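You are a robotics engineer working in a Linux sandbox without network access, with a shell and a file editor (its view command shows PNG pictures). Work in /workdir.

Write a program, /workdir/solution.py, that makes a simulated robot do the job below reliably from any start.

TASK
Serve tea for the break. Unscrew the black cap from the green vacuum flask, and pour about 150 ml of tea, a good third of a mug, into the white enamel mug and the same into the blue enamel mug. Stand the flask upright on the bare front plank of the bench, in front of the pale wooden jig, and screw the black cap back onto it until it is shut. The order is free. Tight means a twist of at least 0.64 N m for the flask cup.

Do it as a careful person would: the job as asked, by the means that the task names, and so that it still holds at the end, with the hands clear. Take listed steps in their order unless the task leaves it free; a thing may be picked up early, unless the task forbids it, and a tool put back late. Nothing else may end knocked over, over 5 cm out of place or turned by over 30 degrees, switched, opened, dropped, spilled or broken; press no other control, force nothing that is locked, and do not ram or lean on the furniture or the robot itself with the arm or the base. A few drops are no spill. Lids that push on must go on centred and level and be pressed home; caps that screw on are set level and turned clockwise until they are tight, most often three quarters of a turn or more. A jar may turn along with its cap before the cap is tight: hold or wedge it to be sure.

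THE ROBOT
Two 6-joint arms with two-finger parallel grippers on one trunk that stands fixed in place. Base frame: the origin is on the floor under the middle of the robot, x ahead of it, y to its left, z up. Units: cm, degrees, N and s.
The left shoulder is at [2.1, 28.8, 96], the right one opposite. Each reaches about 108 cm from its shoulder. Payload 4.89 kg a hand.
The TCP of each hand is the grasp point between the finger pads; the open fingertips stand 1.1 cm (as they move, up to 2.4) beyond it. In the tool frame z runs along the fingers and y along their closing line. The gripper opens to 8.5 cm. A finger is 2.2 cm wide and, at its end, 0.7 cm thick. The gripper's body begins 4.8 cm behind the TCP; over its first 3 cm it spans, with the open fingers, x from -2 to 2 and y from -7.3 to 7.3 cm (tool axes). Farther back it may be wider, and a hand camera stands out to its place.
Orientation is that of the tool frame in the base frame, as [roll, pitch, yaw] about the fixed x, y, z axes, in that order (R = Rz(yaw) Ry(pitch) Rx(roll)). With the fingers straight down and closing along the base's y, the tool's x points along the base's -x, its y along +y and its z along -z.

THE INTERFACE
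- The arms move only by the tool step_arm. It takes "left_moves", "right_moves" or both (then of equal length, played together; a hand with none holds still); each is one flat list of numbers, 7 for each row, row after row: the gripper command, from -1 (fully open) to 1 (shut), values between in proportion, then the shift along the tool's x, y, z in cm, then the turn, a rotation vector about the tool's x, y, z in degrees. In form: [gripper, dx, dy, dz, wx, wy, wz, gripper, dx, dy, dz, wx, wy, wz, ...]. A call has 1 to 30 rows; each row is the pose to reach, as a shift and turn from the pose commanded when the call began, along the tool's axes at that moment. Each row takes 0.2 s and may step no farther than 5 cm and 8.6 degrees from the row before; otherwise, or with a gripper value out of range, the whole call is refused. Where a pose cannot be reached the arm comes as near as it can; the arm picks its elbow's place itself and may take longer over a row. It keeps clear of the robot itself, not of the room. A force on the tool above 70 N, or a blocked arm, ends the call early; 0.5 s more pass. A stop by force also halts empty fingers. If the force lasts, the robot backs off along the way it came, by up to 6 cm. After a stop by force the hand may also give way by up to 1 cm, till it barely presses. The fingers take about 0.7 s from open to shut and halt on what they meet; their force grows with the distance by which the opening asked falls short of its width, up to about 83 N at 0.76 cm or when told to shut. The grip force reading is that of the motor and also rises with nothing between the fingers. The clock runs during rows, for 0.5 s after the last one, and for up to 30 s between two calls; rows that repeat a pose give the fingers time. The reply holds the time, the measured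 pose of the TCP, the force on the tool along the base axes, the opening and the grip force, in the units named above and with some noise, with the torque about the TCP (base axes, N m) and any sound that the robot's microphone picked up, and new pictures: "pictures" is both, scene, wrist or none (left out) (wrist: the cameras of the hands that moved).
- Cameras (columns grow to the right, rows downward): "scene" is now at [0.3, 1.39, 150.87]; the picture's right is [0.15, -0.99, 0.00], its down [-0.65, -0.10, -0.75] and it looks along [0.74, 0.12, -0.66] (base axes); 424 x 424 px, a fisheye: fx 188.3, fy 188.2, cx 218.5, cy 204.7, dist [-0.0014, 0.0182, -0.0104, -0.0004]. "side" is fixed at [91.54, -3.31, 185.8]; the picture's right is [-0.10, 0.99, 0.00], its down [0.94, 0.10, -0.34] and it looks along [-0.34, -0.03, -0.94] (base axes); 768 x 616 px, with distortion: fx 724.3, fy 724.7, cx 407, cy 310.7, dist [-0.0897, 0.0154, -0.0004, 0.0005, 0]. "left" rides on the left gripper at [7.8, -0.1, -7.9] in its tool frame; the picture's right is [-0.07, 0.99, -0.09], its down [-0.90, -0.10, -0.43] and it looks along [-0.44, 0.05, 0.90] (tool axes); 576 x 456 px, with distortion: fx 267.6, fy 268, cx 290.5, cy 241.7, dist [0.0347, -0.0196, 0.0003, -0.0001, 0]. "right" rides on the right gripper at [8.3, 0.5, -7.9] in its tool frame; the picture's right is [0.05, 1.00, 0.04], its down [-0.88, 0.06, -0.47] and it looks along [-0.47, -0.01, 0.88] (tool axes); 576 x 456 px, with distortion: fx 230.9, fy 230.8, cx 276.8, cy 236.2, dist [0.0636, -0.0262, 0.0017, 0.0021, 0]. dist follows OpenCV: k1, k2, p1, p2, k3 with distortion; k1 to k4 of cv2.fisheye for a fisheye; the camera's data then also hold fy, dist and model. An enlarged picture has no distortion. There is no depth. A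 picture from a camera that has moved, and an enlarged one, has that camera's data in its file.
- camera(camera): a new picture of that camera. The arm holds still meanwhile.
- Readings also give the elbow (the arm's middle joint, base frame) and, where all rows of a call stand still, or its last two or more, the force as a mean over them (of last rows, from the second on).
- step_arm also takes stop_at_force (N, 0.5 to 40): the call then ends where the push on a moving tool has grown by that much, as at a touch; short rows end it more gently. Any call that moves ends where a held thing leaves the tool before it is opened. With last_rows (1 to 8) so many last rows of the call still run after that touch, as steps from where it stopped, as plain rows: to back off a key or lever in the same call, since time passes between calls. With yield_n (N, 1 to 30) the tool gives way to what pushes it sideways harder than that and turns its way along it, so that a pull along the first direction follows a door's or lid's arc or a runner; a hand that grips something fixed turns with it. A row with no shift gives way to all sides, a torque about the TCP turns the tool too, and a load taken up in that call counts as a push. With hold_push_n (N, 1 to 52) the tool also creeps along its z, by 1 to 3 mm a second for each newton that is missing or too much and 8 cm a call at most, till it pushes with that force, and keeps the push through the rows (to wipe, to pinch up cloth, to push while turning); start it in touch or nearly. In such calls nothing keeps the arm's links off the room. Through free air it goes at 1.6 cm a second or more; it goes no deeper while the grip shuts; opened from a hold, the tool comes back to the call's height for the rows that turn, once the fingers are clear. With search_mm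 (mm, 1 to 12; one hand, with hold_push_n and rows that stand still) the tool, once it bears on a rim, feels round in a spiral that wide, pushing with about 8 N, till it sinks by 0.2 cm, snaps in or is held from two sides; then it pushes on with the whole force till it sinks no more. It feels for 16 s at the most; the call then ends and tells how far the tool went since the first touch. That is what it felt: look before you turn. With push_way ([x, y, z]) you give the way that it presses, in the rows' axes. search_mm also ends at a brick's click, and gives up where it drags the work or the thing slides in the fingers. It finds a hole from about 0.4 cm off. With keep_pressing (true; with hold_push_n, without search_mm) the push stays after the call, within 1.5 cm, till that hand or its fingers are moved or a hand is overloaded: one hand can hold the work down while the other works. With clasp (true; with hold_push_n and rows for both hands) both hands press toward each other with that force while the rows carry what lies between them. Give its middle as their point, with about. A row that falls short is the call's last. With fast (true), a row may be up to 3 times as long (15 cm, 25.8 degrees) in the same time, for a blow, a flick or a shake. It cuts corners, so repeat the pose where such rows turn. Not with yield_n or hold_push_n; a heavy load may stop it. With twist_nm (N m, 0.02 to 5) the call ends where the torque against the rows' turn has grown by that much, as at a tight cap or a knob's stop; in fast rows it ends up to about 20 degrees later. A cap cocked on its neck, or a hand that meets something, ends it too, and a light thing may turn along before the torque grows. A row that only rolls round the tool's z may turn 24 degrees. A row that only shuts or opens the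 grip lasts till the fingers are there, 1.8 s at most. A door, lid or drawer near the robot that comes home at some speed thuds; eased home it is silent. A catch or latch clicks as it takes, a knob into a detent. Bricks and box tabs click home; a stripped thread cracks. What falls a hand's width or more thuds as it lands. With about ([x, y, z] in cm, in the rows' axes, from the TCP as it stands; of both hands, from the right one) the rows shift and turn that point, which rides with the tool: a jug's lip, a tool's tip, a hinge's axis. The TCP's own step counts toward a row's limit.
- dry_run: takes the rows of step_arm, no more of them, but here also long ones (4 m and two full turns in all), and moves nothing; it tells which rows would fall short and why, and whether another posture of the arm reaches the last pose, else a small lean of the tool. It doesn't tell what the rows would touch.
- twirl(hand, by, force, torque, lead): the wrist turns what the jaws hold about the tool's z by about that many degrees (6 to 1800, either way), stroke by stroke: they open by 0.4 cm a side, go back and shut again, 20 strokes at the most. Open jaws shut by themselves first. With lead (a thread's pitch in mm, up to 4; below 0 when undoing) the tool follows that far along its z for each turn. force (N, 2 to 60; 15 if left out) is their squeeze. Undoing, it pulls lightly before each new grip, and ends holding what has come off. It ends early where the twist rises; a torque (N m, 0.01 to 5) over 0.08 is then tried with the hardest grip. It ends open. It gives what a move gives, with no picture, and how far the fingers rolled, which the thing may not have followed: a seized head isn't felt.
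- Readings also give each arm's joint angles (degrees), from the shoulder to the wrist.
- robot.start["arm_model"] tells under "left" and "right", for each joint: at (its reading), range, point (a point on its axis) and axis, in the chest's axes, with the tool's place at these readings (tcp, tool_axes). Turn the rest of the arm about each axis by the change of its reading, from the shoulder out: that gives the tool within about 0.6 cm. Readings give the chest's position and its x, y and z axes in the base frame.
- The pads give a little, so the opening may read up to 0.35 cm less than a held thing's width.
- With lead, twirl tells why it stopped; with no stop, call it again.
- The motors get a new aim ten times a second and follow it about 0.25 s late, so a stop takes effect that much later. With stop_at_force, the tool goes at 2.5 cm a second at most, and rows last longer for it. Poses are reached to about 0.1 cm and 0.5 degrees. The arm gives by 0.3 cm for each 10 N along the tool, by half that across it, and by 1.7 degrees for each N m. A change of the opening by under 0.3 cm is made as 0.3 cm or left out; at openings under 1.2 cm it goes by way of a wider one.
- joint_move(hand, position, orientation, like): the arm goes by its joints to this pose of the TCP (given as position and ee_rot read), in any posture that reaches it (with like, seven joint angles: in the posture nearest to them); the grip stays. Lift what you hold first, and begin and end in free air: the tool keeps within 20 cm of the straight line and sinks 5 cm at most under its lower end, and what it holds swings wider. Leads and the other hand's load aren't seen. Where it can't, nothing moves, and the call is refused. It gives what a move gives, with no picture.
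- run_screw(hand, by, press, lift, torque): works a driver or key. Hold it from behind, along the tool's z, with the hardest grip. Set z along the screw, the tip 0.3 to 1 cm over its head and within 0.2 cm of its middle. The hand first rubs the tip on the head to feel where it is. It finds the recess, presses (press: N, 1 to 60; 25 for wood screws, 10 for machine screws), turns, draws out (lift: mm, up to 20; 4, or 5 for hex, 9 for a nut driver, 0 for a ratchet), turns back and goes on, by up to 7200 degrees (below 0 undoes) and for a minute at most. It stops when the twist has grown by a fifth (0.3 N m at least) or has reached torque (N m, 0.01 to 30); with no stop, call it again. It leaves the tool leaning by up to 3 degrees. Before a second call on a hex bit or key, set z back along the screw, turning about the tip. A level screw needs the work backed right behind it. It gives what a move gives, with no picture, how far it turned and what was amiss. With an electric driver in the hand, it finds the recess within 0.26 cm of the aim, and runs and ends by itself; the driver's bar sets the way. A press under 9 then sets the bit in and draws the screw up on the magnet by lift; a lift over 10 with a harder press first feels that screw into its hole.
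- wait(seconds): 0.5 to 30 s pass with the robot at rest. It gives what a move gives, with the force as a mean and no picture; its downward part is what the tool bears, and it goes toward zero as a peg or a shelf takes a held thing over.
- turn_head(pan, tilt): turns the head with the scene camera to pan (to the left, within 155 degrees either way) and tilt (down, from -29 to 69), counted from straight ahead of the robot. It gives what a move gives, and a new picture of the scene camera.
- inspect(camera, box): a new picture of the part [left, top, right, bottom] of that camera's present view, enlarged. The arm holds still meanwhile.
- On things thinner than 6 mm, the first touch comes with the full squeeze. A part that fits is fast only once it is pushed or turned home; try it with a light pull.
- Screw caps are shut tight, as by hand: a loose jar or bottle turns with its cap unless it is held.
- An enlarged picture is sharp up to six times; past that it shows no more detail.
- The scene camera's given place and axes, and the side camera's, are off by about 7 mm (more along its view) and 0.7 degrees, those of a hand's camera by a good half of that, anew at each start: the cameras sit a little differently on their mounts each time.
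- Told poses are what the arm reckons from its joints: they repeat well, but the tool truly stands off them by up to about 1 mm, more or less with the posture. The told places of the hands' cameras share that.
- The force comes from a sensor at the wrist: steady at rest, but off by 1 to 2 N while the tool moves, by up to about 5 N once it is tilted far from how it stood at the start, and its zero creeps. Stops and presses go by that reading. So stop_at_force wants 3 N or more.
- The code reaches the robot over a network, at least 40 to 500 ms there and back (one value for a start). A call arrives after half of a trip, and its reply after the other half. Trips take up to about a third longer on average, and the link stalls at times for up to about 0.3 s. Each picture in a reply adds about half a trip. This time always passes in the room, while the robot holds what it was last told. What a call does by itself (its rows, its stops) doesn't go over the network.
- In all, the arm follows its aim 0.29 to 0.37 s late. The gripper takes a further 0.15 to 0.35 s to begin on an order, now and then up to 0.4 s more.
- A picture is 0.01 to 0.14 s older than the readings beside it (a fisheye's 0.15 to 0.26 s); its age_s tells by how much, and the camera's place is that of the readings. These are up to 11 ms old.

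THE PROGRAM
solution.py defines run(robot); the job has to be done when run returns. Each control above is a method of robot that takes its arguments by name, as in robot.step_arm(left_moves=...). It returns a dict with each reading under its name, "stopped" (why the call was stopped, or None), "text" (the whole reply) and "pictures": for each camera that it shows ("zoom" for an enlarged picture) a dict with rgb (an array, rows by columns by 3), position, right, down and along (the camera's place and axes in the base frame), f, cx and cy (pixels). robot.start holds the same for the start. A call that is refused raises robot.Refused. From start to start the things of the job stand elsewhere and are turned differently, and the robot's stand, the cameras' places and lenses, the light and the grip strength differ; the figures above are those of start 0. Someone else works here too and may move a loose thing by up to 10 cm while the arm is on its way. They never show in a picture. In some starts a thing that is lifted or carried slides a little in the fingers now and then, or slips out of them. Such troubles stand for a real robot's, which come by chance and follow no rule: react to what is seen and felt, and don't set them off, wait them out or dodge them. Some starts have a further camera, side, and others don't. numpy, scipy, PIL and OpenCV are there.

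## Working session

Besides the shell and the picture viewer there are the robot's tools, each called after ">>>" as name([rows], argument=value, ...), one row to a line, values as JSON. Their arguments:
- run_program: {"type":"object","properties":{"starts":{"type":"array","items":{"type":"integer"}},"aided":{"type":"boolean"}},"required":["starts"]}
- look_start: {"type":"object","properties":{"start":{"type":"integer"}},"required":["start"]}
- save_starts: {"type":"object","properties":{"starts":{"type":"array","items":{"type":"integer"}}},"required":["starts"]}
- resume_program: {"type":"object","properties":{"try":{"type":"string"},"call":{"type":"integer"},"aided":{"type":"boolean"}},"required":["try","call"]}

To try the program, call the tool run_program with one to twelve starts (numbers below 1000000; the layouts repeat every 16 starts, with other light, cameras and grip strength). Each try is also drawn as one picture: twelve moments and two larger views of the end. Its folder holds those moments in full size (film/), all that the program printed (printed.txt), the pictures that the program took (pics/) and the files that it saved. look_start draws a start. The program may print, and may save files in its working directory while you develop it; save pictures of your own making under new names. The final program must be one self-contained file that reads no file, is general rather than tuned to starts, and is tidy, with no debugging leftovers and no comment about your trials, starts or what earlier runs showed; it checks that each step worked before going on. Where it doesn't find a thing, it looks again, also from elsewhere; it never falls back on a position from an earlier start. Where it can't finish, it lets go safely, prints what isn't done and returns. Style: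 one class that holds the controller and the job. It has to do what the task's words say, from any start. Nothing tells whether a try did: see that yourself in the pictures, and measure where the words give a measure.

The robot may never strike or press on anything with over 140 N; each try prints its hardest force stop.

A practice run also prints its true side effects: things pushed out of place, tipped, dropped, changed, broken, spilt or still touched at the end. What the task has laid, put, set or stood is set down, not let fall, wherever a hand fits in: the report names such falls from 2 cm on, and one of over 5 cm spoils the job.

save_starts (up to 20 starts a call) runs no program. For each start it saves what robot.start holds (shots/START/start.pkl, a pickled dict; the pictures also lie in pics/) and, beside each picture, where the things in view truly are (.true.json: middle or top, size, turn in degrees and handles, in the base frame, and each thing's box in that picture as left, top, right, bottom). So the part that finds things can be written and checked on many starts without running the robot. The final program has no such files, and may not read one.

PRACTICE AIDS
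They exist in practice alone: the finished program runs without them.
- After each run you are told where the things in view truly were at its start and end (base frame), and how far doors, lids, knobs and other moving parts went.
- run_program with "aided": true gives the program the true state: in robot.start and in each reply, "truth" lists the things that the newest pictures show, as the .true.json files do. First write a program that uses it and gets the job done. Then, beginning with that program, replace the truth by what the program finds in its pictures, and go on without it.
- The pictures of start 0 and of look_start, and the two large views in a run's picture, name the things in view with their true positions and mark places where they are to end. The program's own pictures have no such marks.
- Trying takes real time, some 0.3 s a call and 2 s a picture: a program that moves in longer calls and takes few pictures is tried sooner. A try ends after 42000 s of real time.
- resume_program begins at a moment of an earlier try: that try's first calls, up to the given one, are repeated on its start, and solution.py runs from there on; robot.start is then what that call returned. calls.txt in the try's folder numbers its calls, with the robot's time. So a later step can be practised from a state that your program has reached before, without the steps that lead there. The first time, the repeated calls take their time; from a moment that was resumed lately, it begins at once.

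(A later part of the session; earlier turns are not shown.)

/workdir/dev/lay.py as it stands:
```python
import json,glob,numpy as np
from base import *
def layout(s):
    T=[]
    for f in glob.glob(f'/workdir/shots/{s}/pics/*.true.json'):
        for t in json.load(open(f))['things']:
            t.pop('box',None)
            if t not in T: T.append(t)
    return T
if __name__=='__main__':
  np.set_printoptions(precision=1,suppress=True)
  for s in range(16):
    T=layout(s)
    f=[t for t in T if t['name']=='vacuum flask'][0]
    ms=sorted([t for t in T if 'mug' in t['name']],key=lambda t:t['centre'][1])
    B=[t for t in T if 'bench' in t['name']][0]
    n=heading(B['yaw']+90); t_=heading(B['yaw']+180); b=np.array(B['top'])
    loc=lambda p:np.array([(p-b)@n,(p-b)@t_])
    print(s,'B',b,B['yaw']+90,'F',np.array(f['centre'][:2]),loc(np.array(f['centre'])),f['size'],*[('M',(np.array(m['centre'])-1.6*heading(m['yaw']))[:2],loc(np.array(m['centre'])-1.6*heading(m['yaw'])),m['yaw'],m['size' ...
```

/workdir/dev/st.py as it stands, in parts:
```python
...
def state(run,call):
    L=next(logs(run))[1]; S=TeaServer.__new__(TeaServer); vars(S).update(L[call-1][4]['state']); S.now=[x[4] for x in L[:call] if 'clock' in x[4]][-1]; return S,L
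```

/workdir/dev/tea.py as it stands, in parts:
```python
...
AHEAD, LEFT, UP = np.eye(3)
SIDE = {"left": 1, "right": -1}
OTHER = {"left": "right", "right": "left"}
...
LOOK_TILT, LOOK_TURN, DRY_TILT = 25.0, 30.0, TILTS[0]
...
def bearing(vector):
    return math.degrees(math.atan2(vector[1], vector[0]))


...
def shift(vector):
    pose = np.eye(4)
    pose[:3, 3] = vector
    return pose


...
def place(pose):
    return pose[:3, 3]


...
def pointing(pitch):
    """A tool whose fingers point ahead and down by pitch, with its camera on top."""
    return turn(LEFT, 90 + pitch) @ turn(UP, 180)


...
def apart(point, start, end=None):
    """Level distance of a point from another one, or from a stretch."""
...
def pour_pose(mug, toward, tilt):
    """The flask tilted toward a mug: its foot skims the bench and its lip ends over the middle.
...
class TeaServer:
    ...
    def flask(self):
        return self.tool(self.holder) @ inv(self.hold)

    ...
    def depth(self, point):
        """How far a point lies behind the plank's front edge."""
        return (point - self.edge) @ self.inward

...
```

```bash
cd /workdir/dev && sed -n 800,1200p tea.py
```

```text
                self.bring(self.for_standing)
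            elif self.set_down():
                self.release_flask()
                return
        raise RuntimeError("the flask could not be stood on the plank")

    def secure_flask(self):
        """Grip the flask anew, unless it is well held."""
        if not self.secure:
            if self.hold is not None:
                self.stand_flask()
            self.take_flask()

    def present(self):
        """Hold the flask upright where the capper reaches it."""
        for _ in range(6):
            if self.leaning:
                self.lean(*self.leaning, 0)
            self.secure_flask()
            self.bring(self.for_capping)
            self.set_down()
            if self.secure:
                return
        raise RuntimeError("the flask keeps slipping")

    # ------------------------------------------------------------ the cap

    def cap_middle(self):
        """Where the capper grips the cap while that is on the held flask."""
        return place(self.flask() @ shift(UP * CAP_GRIP_HEIGHT))

    def cap_way(self):
        """The corners of the cap's way, from over the neck and past a mug to over its place of rest."""
        middle = self.cap_middle()
        way = heading(bearing(self.rest - middle))
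        corners = ((middle, CAP_LIFT), (middle + 11 * way, CAP_LIFT), (self.rest - 3 * way, 16),
                   (self.rest, CAP_HALF + 5))
        return [over(point, height, CAP_TURN) for point, height in corners]

    def uncap(self):
        """Get the cap, from the flask or from where it has dropped, and rest it on the plank."""
        self.resting = False
        if self.capped or not self.grips(self.capper):
            self.park(self.capper)
            self.present()
            self.rest = self.chosen(self.cap_spot(), "place for the cap")
            self.capped = self.capped or self.sees_cap()
        if self.capped:
            self.unscrew()
        if self.grips(self.capper):
            self.rest_cap()
        else:
            self.fetch_cap()
        self.resting = True

    def sees_cap(self):
        """Whether the cap hides the neck of the held flask."""
        picture = self.snapshot()
        neck = carried(self.flask(), lathe([(21, 1), (22, 1)]))
        return np.median(greenness(sample(picture["rgb"], project(picture, neck[None])))) < 0.1

    def unscrew(self):
        """Turn the cap stroke by stroke, until it follows a pull."""
        middle, angle = self.cap_middle(), bearing(-self.flask()[:3, 0])
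        self.move(self.capper, over(middle - AHEAD * 10, 16, angle), over(middle, 6, angle))
        if self.probe(self.capper, -UP * 6, force=8):
            raise RuntimeError("the fingers do not go over the cap")
        for twist in (3, 1, 1, 1, 2, 2, 2):
            self.set_grip(self.capper, 1)
            turned = over(self.cap_middle(), 0.3, CAP_TURN)
            self.follow(self.capper, glide(self.tool(self.capper), turned), twist_nm=twist)
            self.probe(self.capper, UP * 3, 0.2, force=12)
            if self.tool(self.capper)[2, 3] > self.cap_middle()[2] + 2.7 and self.grips(self.capper):
                self.capped = False
                return
            self.set_grip(self.capper, -1)
            self.move(self.capper, over(self.cap_middle(), 0.15, CAP_TURN - 160))
        raise RuntimeError("the cap does not come off")

    def rest_cap(self):
        """Take the held cap from the neck, stand it on the plank, and grip it anew if it has slid."""
        self.move(self.capper, *self.cap_way())
        self.lower(self.capper, 5.2)
        slid = self.tool(self.capper)[2, 3] - self.rest[2] - CAP_HALF
        if slid > 0.3:
            self.set_grip(self.capper, -1)
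            if not self.probe(self.capper, -UP * slid, force=8):
                self.set_grip(self.capper, 1)
        if not self.grips(self.capper):
            raise RuntimeError("the cap has slipped out of the fingers")

    def seat_cap(self):
        """Bring the cap over the neck and slide it down to the thread; tells whether it got there."""
        way = self.cap_way()
        self.move(self.capper, *way[::-1])
        self.move(self.capper, way[0])
        self.lower(self.capper, CAP_LIFT - 0.5)
        for width in (5, 10, None):
            if not self.grips(self.capper):
                raise RuntimeError("the cap has slipped out of the fingers")
            if self.tool(self.capper)[2, 3] < self.cap_middle()[2] + 4:
                return True
            if width:
                self.follow(self.capper, [self.tool(self.capper)] * 3, hold_push_n=8, search_mm=width)
        return False

    def tighten(self):
        """Let the cap settle, run it down its thread and twist it tight."""
        self.set_grip(self.capper, -1)
        self.capped = True
        self.move(self.capper, over(self.cap_middle(), 0.3, CAP_TURN), stride=1)
        self.set_grip(self.capper, 1)
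        stroke = [self.tool(self.capper) @ shift(UP * LEAD * angle / 360) @ turn(UP, angle)
                  for angle in range(8, 233, 8)]
        if self.follow(self.capper, stroke, twist_nm=TIGHT / 2):
            raise RuntimeError("the cap does not run on its thread")
        for torque in (1.5, 1.5, 1.15, 1.15):
            stopped = self.call("twirl", hand=self.capper, by=170, force=60, torque=torque * TIGHT,
                                lead=10 * LEAD)
            if "torque asked" in (stopped or ""):
                return
        raise RuntimeError("the cap does not come tight")

    def recap(self):
        """Set the cap level on the neck and screw it tight."""
        if not (self.resting and self.grips(self.capper)):
            self.uncap()
        self.present()
        self.resting = False
        if not self.seat_cap():
            self.rest_cap()
            self.set_grip(self.capper, -1)
            raise RuntimeError("the cap does not go over the neck")
        self.tighten()

    # ------------------------------------------------------------ a dropped cap

    def arm_heading(self, point):
        """The heading of the capper's arm over a point; its wrist cannot turn the camera past it."""
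        return bearing(point - self.bases[self.capper]) + 9 * SIDE[self.capper]

    def make_way(self, point):
        """Move the flask, if it stands near this point or near the capper's way to it."""
        start, base = place(self.flask()), self.bases[self.capper]
        if apart(start, point, base) < 19:
            self.bring(lambda spot: 4 * max(0, 23 - apart(spot, point, base))
                       + 10 * max(0, 10 - apart(point, start, spot)))
            self.set_down()

    def peer_at(self, point, reach):
        """Look down on a point with the capper's camera; score and pose of a cap within reach of it."""
        views = [over(point, 0, self.arm_heading(point) + 180, pitch) @ shift(-UP * 32 / heading(pitch)[1])
                 for pitch in range(90, 141, 10)]
        self.move(self.capper, min(views, key=lambda view: self.strain(self.capper, view)))
        picture = self.robot.camera(camera=self.capper)["pictures"][self.capper]
        picture = without(self.past_flask(picture), carried(self.tool(self.capper), GRIPPER))
        spots = [spot for spot in around(point, reach, 1) if self.room(spot) > 6.5]
        return find_cap(picture, np.array(spots))

    def spot_cap(self):
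        """Search the bench for the cap, and at last behind the flask; returns the cap's pose."""
        for offset in (0, 24, 48, -24, None):
            y = self.flask()[1, 3] if offset is None else self.rest[1] + offset * SIDE[self.holder]
            point = self.on_plank(18, y) + UP * CAP_HALF
            if offset is None:
                self.make_way(point)
            for reach, needed in ((18, 0.62), (4, 0.68)):
                score, cap = self.peer_at(point, reach)
                if score < needed:
                    break
                point = place(cap)
                self.make_way(point)
            else:
                return cap
        raise LookupError("the cap is nowhere on the bench")

    def cap_grasp(self, cap):
        """Cost, and grip height, angle and pitch with which to pick up the loose cap."""
        middle, axis = place(cap), cap[:3, 2]

        def option(angle, pitch):
            by_its_ends = abs(heading(angle + 90) @ axis) > 0.5
            grasp = over(middle, 2.2 * by_its_ends, angle, pitch)
            room = min(self.room(point) + max(0, point[2] - self.rest[2] - MUG_HEIGHT)
                       for point in carried(grasp, GRIPPER))
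            return (self.strain(self.capper, grasp) + (90 - pitch) / 10 + 5 * by_its_ends
                    + max(0, 8 - room) ** 2 + abs(angle - 200) / 200, (2.2 * by_its_ends, angle, pitch))

        angles = bearing(axis) + np.arange(-270, 541, 15 if abs(axis[2]) > 0.5 else 90)
        return min(option(angle, pitch) for angle in angles for pitch in (90, 70, 50)
                   if 12 < angle - self.arm_heading(middle) < 348)

    def pick_cap(self, grasp):
        """Go for the cap, a little to the side if a finger meets it; tells whether it is gripped."""
        for aside in (0, 0.8, -0.8):
            self.move(self.capper, grasp @ shift([0, aside, -10]))
            if not self.probe(self.capper, grasp[:3, 2] * 10, force=8):
                self.set_grip(self.capper, 1)
                break
        return self.grips(self.capper)

    def put_cap(self, start, end):
        """Set the cap on its place of rest; start and end are the hand's height, angle and pitch."""
        source, goal = place(self.tool(self.capper)), self.rest + UP * (CAP_HALF + end[0])
        lift = 2.5 if self.room(source, goal) > MUG_ROOM else MUG_HEIGHT + 2
        corners = zip(np.linspace(source, goal, 4), np.linspace(start[1:], end[1:], 4))
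        self.move(self.capper, *(over(point, lift, *turned) for point, turned in corners), stride=3)
        self.lower(self.capper, lift)

    def fetch_cap(self):
        """Bring the cap to its place of rest, tip it over till it stands on its mouth, and grip it."""
        away = self.arm_heading(self.rest) + 180 - 150 * SIDE[self.capper]
        for _ in range(8):
            cap = self.spot_cap()
            middle, axis = place(cap), cap[:3, 2]
            if axis[2] < 0.5 and apart(middle, self.rest) < 6 and abs(heading(away + 90) @ axis) < 0.2:
                start, end = (0, away, 32), (1.5, away, 100)
            else:
                start = height, angle, pitch = self.chosen(self.cap_grasp(cap), "grip on the cap")
                if pitch < 90:
                    angle += self.arm_heading(self.rest) - self.arm_heading(middle)
                elif abs(axis[2]) < 0.5:
                    angle = (angle + away - bearing(-axis)) % 360
                else:
                    angle = CAP_TURN - 90
                end = (height, angle, pitch)
            if self.pick_cap(over(middle, *start)):
                self.put_cap(start, end)
                if axis[2] > 0.5 and end[2] == 90 and self.grips(self.capper):
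                    # A second grip across the first one centres the cap in the hand.
                    self.set_grip(self.capper, -1)
                    self.move(self.capper, over(self.rest, CAP_HALF, CAP_TURN))
                    self.set_grip(self.capper, 1)
                    return
            self.set_grip(self.capper, -1)
            self.move(self.capper, self.tool(self.capper) @ shift(-UP * 10), stride=2)
        raise LookupError("no grip on the cap holds")

    # ------------------------------------------------------------ pouring

    def near_mug(self, name):
        """Carry the flask toward where it starts to lean; a long way is halted for a look."""
        start = place(self.flask())
        toward = self.chosen(self.pour_way(name, start), f"way to pour into the {name} mug")
        leaning = (self.mugs[name], toward)
        stand = pour_pose(*leaning, 0)
        distance = apart(start, place(stand))
        halt = 9 / distance if distance > 14 else 0
        self.carry(shift((start - place(stand)) * halt) @ stand)
        if self.secure and not halt:
            self.leaning = leaning

    def face_mug(self, name):
        """Lean the flask to where the holder's camera looks into the mug; returns that picture."""
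        for _ in range(16):
            self.secure_flask()
            mug = self.mugs[name]
            if not self.leaning:
                self.near_mug(name)
            elif apart(mug, self.leaning[0]) > 2.5:
                self.lean(*self.leaning, 0)
            else:
                picture = self.lean(mug, self.leaning[1], LOOK_TILT)
                if self.secure and name not in self.watch_mugs(picture):
                    self.stand_flask()
                    self.look_around()
                elif self.secure and apart(self.mugs[name], mug) < 1.5:
                    return self.past_flask(picture)
        raise RuntimeError(f"the flask could not be brought to the {name} mug")

    def dose(self, keep):
        """Tilt slowly to where the flask keeps this much, let the rest run out, and tilt back."""
        tilts = np.linspace(self.tilt(), brimming(keep), 29)[1:]
        stopped = self.follow(self.holder, [pour_pose(*self.leaning, tilt) @ self.hold for tilt in tilts])
        if stopped:
            self.secure = False
        else:
            self.tea = keep
        self.lean(*self.leaning, DRY_TILT, pause=0 if stopped else 15)

    def serve(self, name, reserve):
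        """Pour into a mug, and top it up until its level is seen to be right.

        The first dose is too small unless the flask is amply filled; after it, its content is known.
        """
        least = 0.0
        for _ in range(8):
            picture = self.face_mug(name)
            volume = max(tea_volume(picture, self.mugs[name] + UP * MUG_HEIGHT), least)
            if volume > ENOUGH:
                print(f"The {name} mug holds about {volume:.0f} ml.")
                return
            if self.tea <= reserve:
                break
            self.lean(self.mugs[name], self.leaning[1], brimming(self.tea) - 3)
            if self.secure:
                self.dose(max(self.tea - (SERVING - volume), reserve))
                least = UNSEEN
        raise RuntimeError(f"the {name} mug shows only {volume:.0f} ml")

    # ------------------------------------------------------------ the job

    def prepare(self):
        """Look over the bench and bring the holder before the flask."""
        for hand in SIDE:
            self.park(hand)
        self.survey()
        self.choose_hands()
        ready = self.foot + [min(-21, 55 - self.foot[0]), 10 * SIDE[self.holder], 24]
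        self.call("joint_move", hand=self.holder, position=ready.tolist(),
                  orientation=[180, GRIP_PITCH - 90, 0], like=[10, 20, 0, 110, 40, -80, 0])

    def leave_flask(self):
        """Stand the flask on the plank for good, and see that it stands there."""
        for _ in range(2):
            if self.hold is not None:
                self.stand_flask(least_depth=7)
            if self.sight_flask() < math.inf and FOOT_RADIUS < self.depth(self.foot) < 22:
                return
            self.take_flask()
        raise RuntimeError("the flask is not seen standing on the plank")

    def attempt(self, step, *arguments):
        """Take a step of the job, anew after any trouble but a vain search or a knock; tells if it was done."""
        for _ in range(4):
            try:
                step(*arguments)
                return True
            except (RuntimeError, LookupError, self.robot.Refused) as error:
                print(f"Trouble: {error}.")
                self.call("wait", seconds=0.5)
                if isinstance(error, LookupError) or "passed its limit" in str(error):
                    break
        return False

    def run(self):
        done = dict.fromkeys(("uncapping", "left mug", "right mug", "capping", "standing the flask"))
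        if self.attempt(self.prepare):
            if not self.attempt(self.uncap):
                self.attempt(self.park, self.capper)
            if not self.capped:
                done["uncapping"] = True
                for name, reserve in ((self.holder, SERVING), (self.capper, 0)):
                    done[f"{name} mug"] = self.attempt(self.serve, name, reserve)
                done["capping"] = self.resting and self.attempt(self.recap)
            self.attempt(self.park, self.capper)
            done["standing the flask"] = self.attempt(self.leave_flask)
        missing = [part for part in done if not done[part]]
        print(f"Not done: {', '.join(missing)}." if missing else "Tea is served.")


def run(robot):
    TeaServer(robot).run()
```

```bash
cd /workdir/dev && for f in ed.py d1.py d4.py logtail.py st.py p1.py ev.py k4.py inhand.py; do echo "#### $f"; cat $f; done; ls ../runs | tail -40
```

```text
#### ed.py
s=open('/workdir/dev/tea.py').read()
def rep(a,b,cnt=1):
    global s
    assert s.count(a)==cnt,(s.count(a),a)
    s=s.replace(a,b)
def between(a,b,new):
    global s
    assert s.count(a)==1,(s.count(a),a)
    i=s.index(a); j=s.index(b,i)
    s=s[:i]+new+s[j:]
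def save(): open('/workdir/dev/tea.py','w').write(s)
#### d1.py


class Dry(TeaServer):
    def serve(self,name,reserve):
        self.face_mug(name); self.lean(self.mugs[name],self.leaning[1],66); self.face_mug(name)
Dev=Dry
#### d4.py
class Dev(Dry):
    drops=3
    def serve(s,name,reserve):
        rng=np.random.default_rng(int(s.robot.start['left_position'][0]*100)); C=s.capper
        while s.drops and s.resting:
            s.drops-=1
            way=glide(s.tool(C),*s.cap_way()[::-1]); n=int(len(way)*rng.uniform(0.25,0.8)); ax=heading(rng.uniform(0,360)); a=rng.uniform(0,30)
            start=s.tool(C); s.resting=False
            way=[p@turn(ax,min(a,1.0+3*i)) for i,p in enumerate(way[:n+3])]
            s.call('step_arm',**{C+'_moves':np.ravel([[1 if i<n else -1,*place(p),*rotvec(p)] for i,p in enumerate(inv(start)@way)]).tolist()})
            s.grip[C]=-1; s.call('wait',seconds=2); t=s.now['clock']
            c=[x for x in s.robot.camera(camera=C)['truth']+s.robot.camera(camera='scene')['truth'] if x['name']=='flask cup']
            ok=s.attempt(s.uncap)
            print('drop',c and (c[0]['tilt'],'d%.0f'%s.depth(np.array(c[0]['centre'])),'r%.0f'%s.room(np.array(c[0]['centre']))),ok,round(s.now['clock']-t),end='; ')
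        if s.resting and name==s.capper: Dry.serve(s,name,reserve)
#### logtail.py


import pickle, time, traceback
class Logged:
    def __init__(s,robot):
        s.r=robot; s.start=robot.start; s.Refused=robot.Refused; s.log=[]; s.S=None
    def __getattr__(s,name):
        f=getattr(s.r,name)
        def g(**kw):
            t=time.time(); tag='>'.join(fr.name for fr in traceback.extract_stack()[:-1] if hasattr(Dev,fr.name) and fr.name not in('run','do_job','call','follow'))
            r=f(**kw); r['wall']=(t,time.time())
            import copy
            r['state']=copy.deepcopy({k:v for k,v in vars(s.S).items() if k not in('robot','now')})
            s.log.append((len(s.log)+1,name,tag,kw,r)); return r
        return g
def run(robot):
    L=Logged(robot); L.S=Dev(L)
    try: L.S.run()
    finally: pickle.dump(L.log,open('log.pkl','wb'))
#### st.py
from inhand import *
def state(run,call):
    L=next(logs(run))[1]; S=TeaServer.__new__(TeaServer); vars(S).update(L[call-1][4]['state']); S.now=[x[4] for x in L[:call] if 'clock' in x[4]][-1]; return S,L
#### p1.py
import pickle,time
from lay import layout
import base
from tea import *
np.set_printoptions(precision=1,suppress=True)
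print(pointing(5)[:3,:3]-base.level_tool(0,5), Rotation.from_matrix(pointing(5)[:3,:3]).as_euler('xyz',degrees=True))
class R: pass
def setup(s):
    r=R(); r.start=pickle.load(open(f'/workdir/shots/{s}/start.pkl','rb'))
    T=layout(s); S=TeaServer(r)
    f=[t for t in T if t['name']=='vacuum flask'][0]; zb=f['foot_top_z'][0]
    ms=sorted([np.array([*t['centre'][:2],zb])-1.6*heading(t['yaw']) for t in T if 'mug' in t['name']],key=lambda m:m[1])
    B=[t for t in T if 'bench' in t['name']][0]
    S.inward=heading(B['yaw']+90); S.edge=np.array(B['top'])-13.9*S.inward; S.foot=np.array([*f['centre'][:2],zb]); S.mugs=dict(zip(('right','left'),ms))
    return S,r
if __name__=='__main__':
  for s in range(16):
    S,r=setup(s)
    t=time.time()
    try: S.choose_hands()
    except RuntimeError as e: print(s,e); continue
    c,w=S.flask_spot(S.foot,S.for_capping); cc,cs=S.cap_spot()
    print(s,S.holder,'%.1fs'%(time.time()-t),'work %.1f'%c,w[:2],'d%.0f r%.1f'%(S.depth(w),S.room(w)),'cap %.1f'%cc,cs[:2])
    A={h:base.Arm(r.start['arm_model'][h],r.start['chest position'],r.start['chest axes']) for h in SIDE}
    P=over(w,31); print('     capper',A[S.capper].ik(P[:3,3],P[:3,:3],A[S.capper].at))
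    for n in (S.holder,S.capper):
        c,tw=S.pour_way(n,w); q=[10,20,110,40,-80,0]; out=[]
        for th in (0,25,66,100):
            P=pour_pose(S.mugs[n],tw,th)@shift(UP*13)@pointing(5); q=A[S.holder].ik(P[:3,3],P[:3,:3],q); out.append(q[2:].round().astype(int))
        w=place(pour_pose(S.mugs[n],tw,0))
        print('    ',n,'%.1f'%c,tw,'d%.0f'%S.depth(w),*out)
#### ev.py
import sys
from inhand import *
np.set_printoptions(precision=1,suppress=True,linewidth=250)
for n,L in logs(sys.argv[1]):
    out=[]; mugs=None; foff=None; coff=None; fpos=None; t=0; mine=99
    for k,name,tag,kw,r in L:
        if 'left_position' not in r: continue
        st=r['state']; H,C=st['holder'],st['capper']; t=r['clock']; T=r.get('truth',[]); short='>'.join(tag.split('>')[-2:])
        if not H: continue
        mine=min(mine,r[H+'_joint angles'][3],r[C+'_joint angles'][3])
        ms=[m['centre'] for m in T if 'mug' in m['name']]
        if len(ms)==2:
            if mugs is not None and np.abs(np.subtract(ms,mugs)).max()>0.25: out.append(f'MUG {k} {short} {mugs}->{ms}')
            mugs=ms
        f=[m for m in T if m['name']=='vacuum flask']; c=[m for m in T if m['name']=='flask cup']
        if f and st['hold'] is not None:
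            o=place(inv(tool(r,H))@shift(f[0]['centre'])); fpos=None
            if foff is not None and norm(o-foff)>0.3: out.append(f'slide {k} {short} {o-foff}')
            if foff is None or norm(o-foff)>0.3: foff=o
        elif f:
            foff=None
            if fpos is not None and norm(np.subtract(f[0]['centre'],fpos))>0.35: out.append(f"FLASK {k} {short} {fpos}->{f[0]['centre']}")
            fpos=f[0]['centre']
        if c and not st['capped']:
            o=place(inv(tool(r,C))@shift(c[0]['centre']))
            if coff is not None and norm(o-coff)>0.3: out.append(f"capslide {k} {short} {o-coff} {c[0]['tilt']}")
            if coff is None or norm(o-coff)>0.3: coff=o
        if name=='twirl': out.append(f"tw{r['fingers rolled']:.0f}"+('' if 'come off' in str(r['stopped']) or 'torque asked' in str(r['stopped']) else ' '+str(r['stopped'])))
        elif 'search_mm' in kw: out.append(f"SEARCH {k} {r['stopped']}")
        elif r['stopped'] and 'lower' not in tag and 'unscrew>probe' not in tag or 'left the' in str(r['stopped']): out.append(f"STOP {k} {short} {r['stopped'].split(':')[1][:45]}")
        if tag.endswith('regrip>stand_flask>set_grip'): out.append('regrip')
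        out+=[f'!{k} {a[:30]} {r[a] if "sound" in a else ""}' for a in r if 'reach' in a or 'sound' in a]
    print(n,H,f't{t:.0f} w{L[-1][4]["wall"][1]-L[0][4]["wall"][0]:.0f} e{mine:.0f}','; '.join(out)[:int(sys.argv[2]) if len(sys.argv)>2 else 900])
#### k4.py
from inhand import *
np.set_printoptions(precision=1,suppress=True,linewidth=250)
for n,L in logs(sys.argv[1]):
    out=[]
    for k,name,tag,kw,r in L:
        st=r['state']; C=st['capper']; c=[t for t in r.get('truth',[]) if t['name']=='flask cup']
        cs=f"({(c[0]['centre']-st['edge'])@st['inward']:.0f},{SIDE[C]*(c[0]['centre']-st['rest'])[1]:.0f},{c[0]['tilt']})" if c and st.get('rest') is not None else '-'
        if name=='camera' and 'peer_at' in tag:
            if not out or out[-1].lstrip('.')!=cs: out.append(cs)
            else: out[-1]='.'+out[-1]
        elif tag.endswith('pick_cap>probe'):
            T=tool(r,C); out.append(f"{k}:p{math.degrees(math.asin(min(1,-T[2,2]))):.0f}"+(f"B{T[2,3]-st['rest'][2]:.1f}" if r['stopped'] else ''))
        elif tag.endswith('pick_cap>set_grip'): out.append(f"o{r[C+'_opening']:.1f}")
        elif tag.endswith('serve') and name=='wait': out.append('\n   DROP')
        elif name=='wait': out.append(f'TROUBLE{k}')
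        elif tag.endswith('make_way>set_down>check_hold>snapshot'): out.append('way')
    print(n,' '.join(out))
#### inhand.py
import sys
from ld import logs
from tea import *
np.set_printoptions(precision=2,suppress=True,linewidth=250)
def tool(r,h):
    p=shift(r[h+'_position']); p[:3,:3]=Rotation.from_euler('xyz',r[h+'_ee_rot'],degrees=True).as_matrix(); return p
def shots(L):
    last=None
    for i,(k,name,tag,kw,r) in enumerate(L):
        if 'left_position' in r: last=r
        if name=='camera':
            st=r['state']; H=kw['camera']; pic=dict(r['pictures'][H]); T=tool(last,H)
            if st['camera_error'] is not None and H==st['holder']: pic['position']=pic['position']+T[:3,:3]@st['camera_error']
            yield k,tag,st,pic,T,r,last
if __name__=='__main__':
  for n,L in logs(sys.argv[1]):
    print(n,L[-1][4]['state']['camera_error'])
    for k,tag,st,pic,T,r,last in shots(L):
        f=[t for t in r.get('truth',[]) if t['name']=='vacuum flask']
        s=f"{k} {'>'.join(tag.split('>')[-3:-1])}"
        if st['hold'] is None:
            e=find_flask(pic,st.get('capped',st.get('cap_lift') is not None))
            if f and e is not None: s+=f" err {e+UP*12.65-f[0]['centre']}"
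        else:
            fl=T@np.linalg.inv(st['hold']); I=np.linalg.inv(fl); e=find_held_flask(pic,T,st.get('capped',st.get('cap_lift') is not None))
            if f: s+=f" true {place(I@shift(f[0]['centre']))-UP*12.65} tilt {f[0]['tilt']-math.degrees(math.acos(min(1,fl[2,2]))):.0f}"
            if e is not None: s+=f" seen {place(I@e@shift(UP*12.65))-UP*12.65} {rotvec(I@e)[1]:.1f} top {place(I@e@shift(UP*25))[:2]}"
        print(s)
016_start52
017_start32
018_start32
019_start32
020_start53
020_start54
020_start55
020_start56
020_start57
020_start58
020_start59
020_start60
020_start61
020_start62
020_start63
020_start64
021_start65
021_start66
021_start67
021_start68
021_start69
021_start70
021_start71
021_start72
021_start73
021_start74
021_start75
021_start78
022_start65
022_start66
022_start68
022_start69
022_start70
022_start71
022_start72
022_start74
022_start75
022_start76
022_start79
022_start80
```

```bash
cd /workdir/dev && sed -i "s/if name=='camera':/if name=='camera' and kw['camera']!='scene':/" inhand.py && cat > q1.py <<'E'
from st import *
np.set_printoptions(precision=1,suppress=True,linewidth=200)
S,L=state('022_start74',263)
print(S.holder,S.mugs,S.edge,S.inward,place(S.flask()),[S.depth(m) for m in S.mugs.values()])
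print(inv(shift(UP*13)@pointing(5))@S.hold)
name='left'; mug,other=S.mugs[name],S.mugs[OTHER[name]]
for toward in SIDE[name]*np.arange(21,160,6):
    poses=[pour_pose(mug,toward,t) for t in (0,LOOK_TILT,35,45,55,DRY_TILT,100)]
    stand,tail=place(poses[0]),place(poses[-1]); hand=(mug+tail)/2
    print(toward,'room %.1f %.1f'%(apart(other,stand,tail),apart(other,hand,hand-30*poses[-1][:3,0])),'d %.1f %.1f'%(S.depth(stand),S.depth(tail)),np.array(list(map(S.holder_strain,poses))))
E
python q1.py; python p1.py | cut -c1-150; grep -n -i "limit" ../runs/022_start79/calls.txt | head; cat ../runs/022_start79/printed.txt | cut -c1-600
```

```text
right {'right': array([78.8, -4.8, 76.2]), 'left': array([78.1, 22.7, 76.2])} [74.2  7.  76.2] [1. 0. 0.] [ 88.4 -18.   76.2] [np.float64(4.098435634040437), np.float64(4.572504241975326)]
[[ 1.  0. -0.  0.]
 [-0.  1. -0. -0.]
 [-0.  0.  1. -0.]
 [ 0.  0.  0.  1.]]
21 room 26.5 26.1 d -9.2 -18.9 [inf inf inf inf inf inf inf]
27 room 25.0 24.9 d -8.6 -17.9 [inf inf inf inf inf inf inf]
33 room 23.5 23.6 d -7.9 -16.7 [30.2  inf  inf  inf  inf  inf  inf]
39 room 21.8 22.3 d -7.1 -15.3 [7.5 inf inf inf inf inf inf]
45 room 20.0 21.0 d -6.1 -13.7 [1.8 1.7 inf inf inf inf inf]
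51 room 17.9 19.8 d -5.0 -11.8 [ 0.   0.  27.8  inf  inf  inf  inf]
57 room 15.6 18.7 d -3.8 -9.8 [ 0.   0.   0.3  inf  inf  inf 51.1]
63 room 13.1 17.7 d -2.6 -7.6 [ 0.   0.   0.   1.7  inf 33.7 19.1]
69 room 10.6 16.8 d -1.2 -5.3 [0.  0.  0.  0.  2.4 8.  8.7]
75 room 8.0 16.1 d 0.2 -2.9 [0.  0.  0.  0.  0.1 2.2 2.6]
81 room 5.5 15.5 d 1.7 -0.4 [0.  0.  0.  0.  0.  0.  0.1]
87 room 3.5 15.2 d 3.2 2.2 [0. 0. 0. 0. 0. 0. 0.]
93 room 2.9 15.1 d 4.7 4.8 [0. 0. 0. 0. 0. 0. 0.]
99 room 4.4 14.9 d 6.2 7.4 [0. 0. 0. 0. 0. 0. 0.]
105 room 6.7 14.4 d 7.7 9.9 [0. 0. 0. 0. 0. 0. 0.]
111 room 9.3 13.6 d 9.2 12.4 [0. 0. 0. 0. 0. 0. 0.]
117 room 11.8 12.5 d 10.6 14.8 [0. 0. 0. 0. 0. 0. 0.]
123 room 14.4 11.1 d 11.9 17.1 [0. 0. 0. 0. 0. 0. 0.]
129 room 16.8 9.5 d 13.2 19.3 [0.6 inf 0.  0.  0.  0.  0. ]
135 room 18.9 7.6 d 14.4 21.3 [inf inf inf  0.  0.  0.  0.]
141 room 20.9 5.5 d 15.4 23.1 [ inf  inf  inf 28.5  0.   0.   0. ]
147 room 22.7 3.2 d 16.4 24.7 [inf inf inf inf 5.9 0.  0. ]
153 room 24.2 0.8 d 17.2 26.1 [inf inf inf inf inf 1.4 0. ]
159 room 25.7 1.8 d 17.9 27.3 [inf inf inf inf inf inf 20.]
[[ 0.  0.  0.]
 [ 0.  0.  0.]
 [ 0.  0. -0.]] [180. -85.   0.]
0 left 0.8s work 0.3 [79.4 -8. ] d12 r19.0 cap 0.0 [ 81.3 -58. ]
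     capper [15.3 47.4 32.3 79.7 90.  15.3]
     left 2.9 78 d6 [  64   18 -147    8] [  56   -6 -139   43] [  93   45 -100   66] [ 95  46 -99 100]
     right 0.0 -96 d8 [ 63  22 -86   0] [ 54   2 -91 -22] [  37   15 -133  -64] [  37   17 -134 -101]
1 left 0.8s work 15.5 [68.9 10. ] d2 r14.0 cap 0.0 [ 80.6 -26. ]
     capper [30.1 48.7 30.8 79.5 90.  30.1]
     left 0.0 57 d7 [113  46 -90   0] [107  26 -85  21] [108  52 -37  63] [108  54 -36 101]
     right 0.0 -81 d7 [106  43 -79  -1] [100  23 -84 -24] [  92   44 -130  -64] [  92   45 -131 -101]
2 left 0.9s work 5.1 [78.9 -6. ] d6 r15.8 cap 0.0 [ 83.4 -42. ]
     capper [16.8 48.5 29.9 78.4 90.  16.8]
     left 0.0 48 d11 [ 83  32 -89   0] [ 77  12 -84  21] [ 76  35 -41  64] [ 77  37 -40 101]
     right 0.0 -87 d15 [ 62  21 -82  -1] [ 52   1 -87 -23] [  40   17 -128  -64] [  40   18 -129 -101]
3 left 0.9s work 0.6 [77.5 -4. ] d9 r17.7 cap 0.0 [ 81.5 -44. ]
     capper [18.5 47.7 31.1 78.7 90.  18.5]
     left 0.0 57 d14 [ 96  38 -91   0] [ 90  18 -86  21] [ 91  43 -41  64] [ 92  44 -40 101]
     right 0.0 -87 d15 [ 70  25 -85   0] [ 61   5 -90 -23] [  48   21 -132  -64] [  48   22 -133 -101]
4 right 0.9s work 6.6 [79.2  8. ] d5 r16.4 cap 0.0 [91.5 48. ]
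     capper [15.4 47.5 30.4 77.8 90.  15.4]
     right 0.0 -63 d9 [106  41 -88   0] [100  21 -83  20] [101  47 -37  63] [101  48 -36 101]
     left 0.0 90 d8 [ 67  23 -84  -1] [ 58   3 -89 -23] [  45   18 -131  -64] [  45   20 -132 -101]
5 left 0.8s work 0.2 [ 81.1 -12. ] d12 r16.6 cap 0.0 [ 86.3 -52. ]
     capper [12.2 47.  33.4 80.4 90.  12.2]
     left 3.4 81 d5 [  74   24 -146    7] [  67    0 -138   42] [101  50 -98  66] [102  50 -97 100]
     right 0.0 -93 d8 [ 72  27 -85   0] [ 64   7 -90 -22] [  51   23 -132  -64] [  51   24 -133 -101]
6 right 0.9s work 8.7 [79.  6.] d4 r16.2 cap 0.0 [88.6 44. ]
     capper [16.8 48.5 30.  78.5 90.  16.8]
     right 0.0 -54 d7 [ 96  38 -90   0] [ 90  18 -85  21] [ 91  43 -41  64] [ 91  45 -40 101]
     left 0.0 87 d11 [ 64  22 -84  -1] [ 55   2 -89 -23] [  42   17 -131  -64] [  41   19 -132 -101]
7 left 0.9s work 3.0 [ 80.4 -10. ] d8 r15.8 cap 0.1 [ 88.4 -44. ]
     capper [13.8 48.  30.  78.  90.  13.8]
     left 0.1 66 d7 [111  44 -94   0] [105  24 -88  22] [109  51 -41  64] [109  53 -40 101]
     right 11.1 -96 d22 [ 42  10 -70  -2] [ 27 -12 -76 -27] [  26   10 -117  -65] [  26   11 -118 -100]
8 right 0.9s work 11.6 [81.3 12. ] d4 r13.1 cap 0.0 [91.7 40. ]
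     capper [12.2 47.3 32.6 80.  90.  12.2]
     right 1.2 -90 d6 [  90   34 -127    4] [  84   13 -120   33] [105  51 -75  66] [105  52 -74 100]
     left 0.1 90 d17 [ 51  16 -74  -1] [ 39  -5 -80 -26] [  33   13 -121  -65] [  33   15 -122 -101]
9 right 0.9s work 8.2 [75.1  0. ] d4 r16.0 cap 0.0 [88.4 40. ]
     capper [21.7 47.6 30.5 78.1 90.  21.7]
     right 0.1 -69 d7 [112  44 -94   0] [107  24 -89  22] [110  52 -41  64] [111  53 -40 101]
     left 0.0 87 d6 [ 87  33 -83  -1] [ 80  13 -88 -23] [  70   32 -132  -64] [  70   33 -133 -101]
10 right 0.8s work 4.1 [81. 10.] d8 r13.3 cap 0.1 [84.1 46. ]
     capper [13.6 48.7 30.3 79.1 90.  13.6]
     right 9.1 -57 d-2 [  80   30 -124    3] [  74    9 -117   32] [ 94  46 -74  65] [ 95  47 -72 100]
     left 3.2 117 d12 [ 52  15 -48  -4] [ 42  -8 -55 -35] [ 61  29 -95 -66] [  62   30  -96 -100]
11 right 0.9s work 19.3 [75.1  0. ] d1 r14.1 cap 0.1 [90. 32.]
     capper [21.7 47.3 32.1 79.4 90.  21.7]
     right 1.0 -84 d6 [  96   37 -125    3] [  91   16 -118   32] [110  53 -72  65] [110  53 -70 100]
     left 0.0 81 d11 [ 81  31 -82  -1] [ 74  11 -87 -23] [  64   29 -130  -64] [  64   31 -131 -101]
12 left 0.9s work 4.1 [75.5  0. ] d6 r16.3 cap 0.0 [ 81.8 -40. ]
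     capper [21.6 47.9 31.4 79.3 90.  21.6]
     left 0.2 66 d6 [ 105   42 -104    1] [100  22 -98  25] [108  52 -51  64] [108  53 -49 101]
     right 0.0 -87 d6 [ 89  35 -84  -1] [ 82  15 -89 -23] [  72   33 -133  -64] [  71   35 -134 -101]
13 left 0.9s work 4.2 [77.2 -4. ] d6 r16.9 cap 0.0 [ 89.2 -44. ]
     capper [18.6 47.2 31.6 78.8 90.  18.5]
     left 0.1 72 d13 [107  42 -92   0] [101  22 -87  22] [103  49 -41  64] [104  50 -40 101]
     right 0.0 -87 d9 [ 76  28 -86   0] [ 67   8 -91 -22] [  55   24 -133  -64] [  55   26 -134 -101]
14 right 0.9s work 0.7 [75.7  0. ] d9 r16.1 cap 0.1 [78.5 36. ]
     capper [21.6 48.3 31.2 79.5 90.  21.6]
     right 0.0 -60 d10 [107  44 -90   0] [102  24 -85  21] [103  49 -39  64] [103  51 -38 101]
     left 0.0 84 d19 [ 76  29 -81  -1] [ 68   9 -86 -24] [  59   27 -129  -64] [  58   28 -130 -101]
15 left 0.9s work 0.5 [ 79.9 -10. ] d10 r16.2 cap 0.1 [ 81.6 -48. ]
     capper [13.8 46.2 34.8 81.  90.  13.8]
     left 0.1 51 d6 [ 95  38 -99   1] [ 89  18 -94  24] [ 94  45 -48  64] [ 95  47 -47 101]
     right 0.0 -93 d17 [ 55  18 -79  -1] [ 45  -3 -85 -24] [  33   14 -126  -65] [  33   15 -127 -101]
Trouble: the right hand was stopped: stopped in row 6 (right hand): the held thing left the tool; the commanded pose is now the measured one.
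Trouble: no grip on the cap holds.
drop (90, 'd7', 'r10') False 272; Not done: capping.
```

```bash
cd /workdir/dev && cat lay.py ld.py; cat > q2.py <<'E'
import glob,pickle,re,os
from tea import *
np.set_printoptions(precision=1,suppress=True,linewidth=200)
out={}
for f in sorted(glob.glob('../runs/*/log.pkl')):
    n=f.split('/')[-2]
    if int(n[:3])<10: continue
    s=int(n.split('start')[1])
    if s in out: continue
    try: L=pickle.load(open(f,'rb'))
    except Exception as e: continue
    T={}
    for k,name,tag,kw,r in L[:25]:
        for t in r.get('truth',[]):
            key=t['name']+(str(round(t['centre'][1]/15)) if 'mug' in t['name'] else '')
            T.setdefault(key,t)
    st=[r['state'] for *_,r in L if 'state' in r]
    if st and st[-1].get('edge') is not None: out[s]=(T,st[-1])
pickle.dump(out,open('scenes.pkl','wb'))
for s in sorted(out,key=lambda s:(s%16,s)):
    T,st=out[s]
    if s%16 in (10,8,1,7): print(s%16,s,st['holder'],[t['centre'][:2] for k,t in T.items() if 'mug' in k],T['vacuum flask']['centre'][:2],'%.1f'%bearing(st['inward']))
E
python q2.py
```

```text
import json,glob,numpy as np
from base import *
def layout(s):
    T=[]
    for f in glob.glob(f'/workdir/shots/{s}/pics/*.true.json'):
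        for t in json.load(open(f))['things']:
            t.pop('box',None)
            if t not in T: T.append(t)
    return T
if __name__=='__main__':
  np.set_printoptions(precision=1,suppress=True)
  for s in range(16):
    T=layout(s)
    f=[t for t in T if t['name']=='vacuum flask'][0]
    ms=sorted([t for t in T if 'mug' in t['name']],key=lambda t:t['centre'][1])
    B=[t for t in T if 'bench' in t['name']][0]
    n=heading(B['yaw']+90); t_=heading(B['yaw']+180); b=np.array(B['top'])
    loc=lambda p:np.array([(p-b)@n,(p-b)@t_])
    print(s,'B',b,B['yaw']+90,'F',np.array(f['centre'][:2]),loc(np.array(f['centre'])),f['size'],*[('M',(np.array(m['centre'])-1.6*heading(m['yaw']))[:2],loc(np.array(m['centre'])-1.6*heading(m['yaw'])),m['yaw'],m['size']) for m in ms])
import pickle,glob,sys,numpy as np,cv2
from base import heading,UP
def logs(pat):
    for f in sorted(glob.glob(f'/workdir/runs/{pat}/log.pkl'),key=lambda f:(f.split('_start')[0],int(f.split('_start')[1].split('/')[0]))):
        yield f.split('/')[-2],pickle.load(open(f,'rb'))
def truth(r):
    T=r['truth']
    f=[t for t in T if t['name']=='vacuum flask'][0]; zb=f['centre'][2]-12.65
    F=np.array([*f['centre'][:2],zb])
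    mugs=sorted([np.array([*t['centre'][:2],t['foot_top_z'][0]])-1.6*heading(t['yaw']) for t in T if 'mug' in t['name']],key=lambda m:m[1])
    B=[t for t in T if 'bench' in t['name']]
    return F,mugs,B[0] if B else None
1 33 left [[79.8, 37.3], [76.1, -3.7]] [75.4, 17.3] 1.0
1 49 left [[79.8, 37.3], [76.1, -3.7]] [75.4, 17.3] 2.5
1 65 left [[79.8, 37.3], [76.1, -3.7]] [75.4, 17.3] 1.5
7 39 left [[81.6, 44.6], [93.1, -19.2]] [91.5, 12.8] 5.5
7 55 left [[81.6, 44.6], [93.1, -19.2]] [91.5, 12.8] 5.0
7 71 left [[81.6, 44.6], [93.1, -19.2]] [91.5, 12.8] 5.5
8 40 right [[92.4, 16.3], [79.7, -48.2]] [91.7, -16.2] -3.0
8 56 right [[92.4, 16.3], [79.7, -48.2]] [91.7, -16.2] -2.5
8 72 right [[92.4, 16.2], [79.7, -48.2]] [91.7, -16.3] -3.0
10 42 right [[78.9, 24.5], [79.0, -6.9]] [81.4, 6.9] 3.5
10 74 right [[78.9, 24.5], [79.0, -6.9]] [81.4, 6.9] 2.5
```

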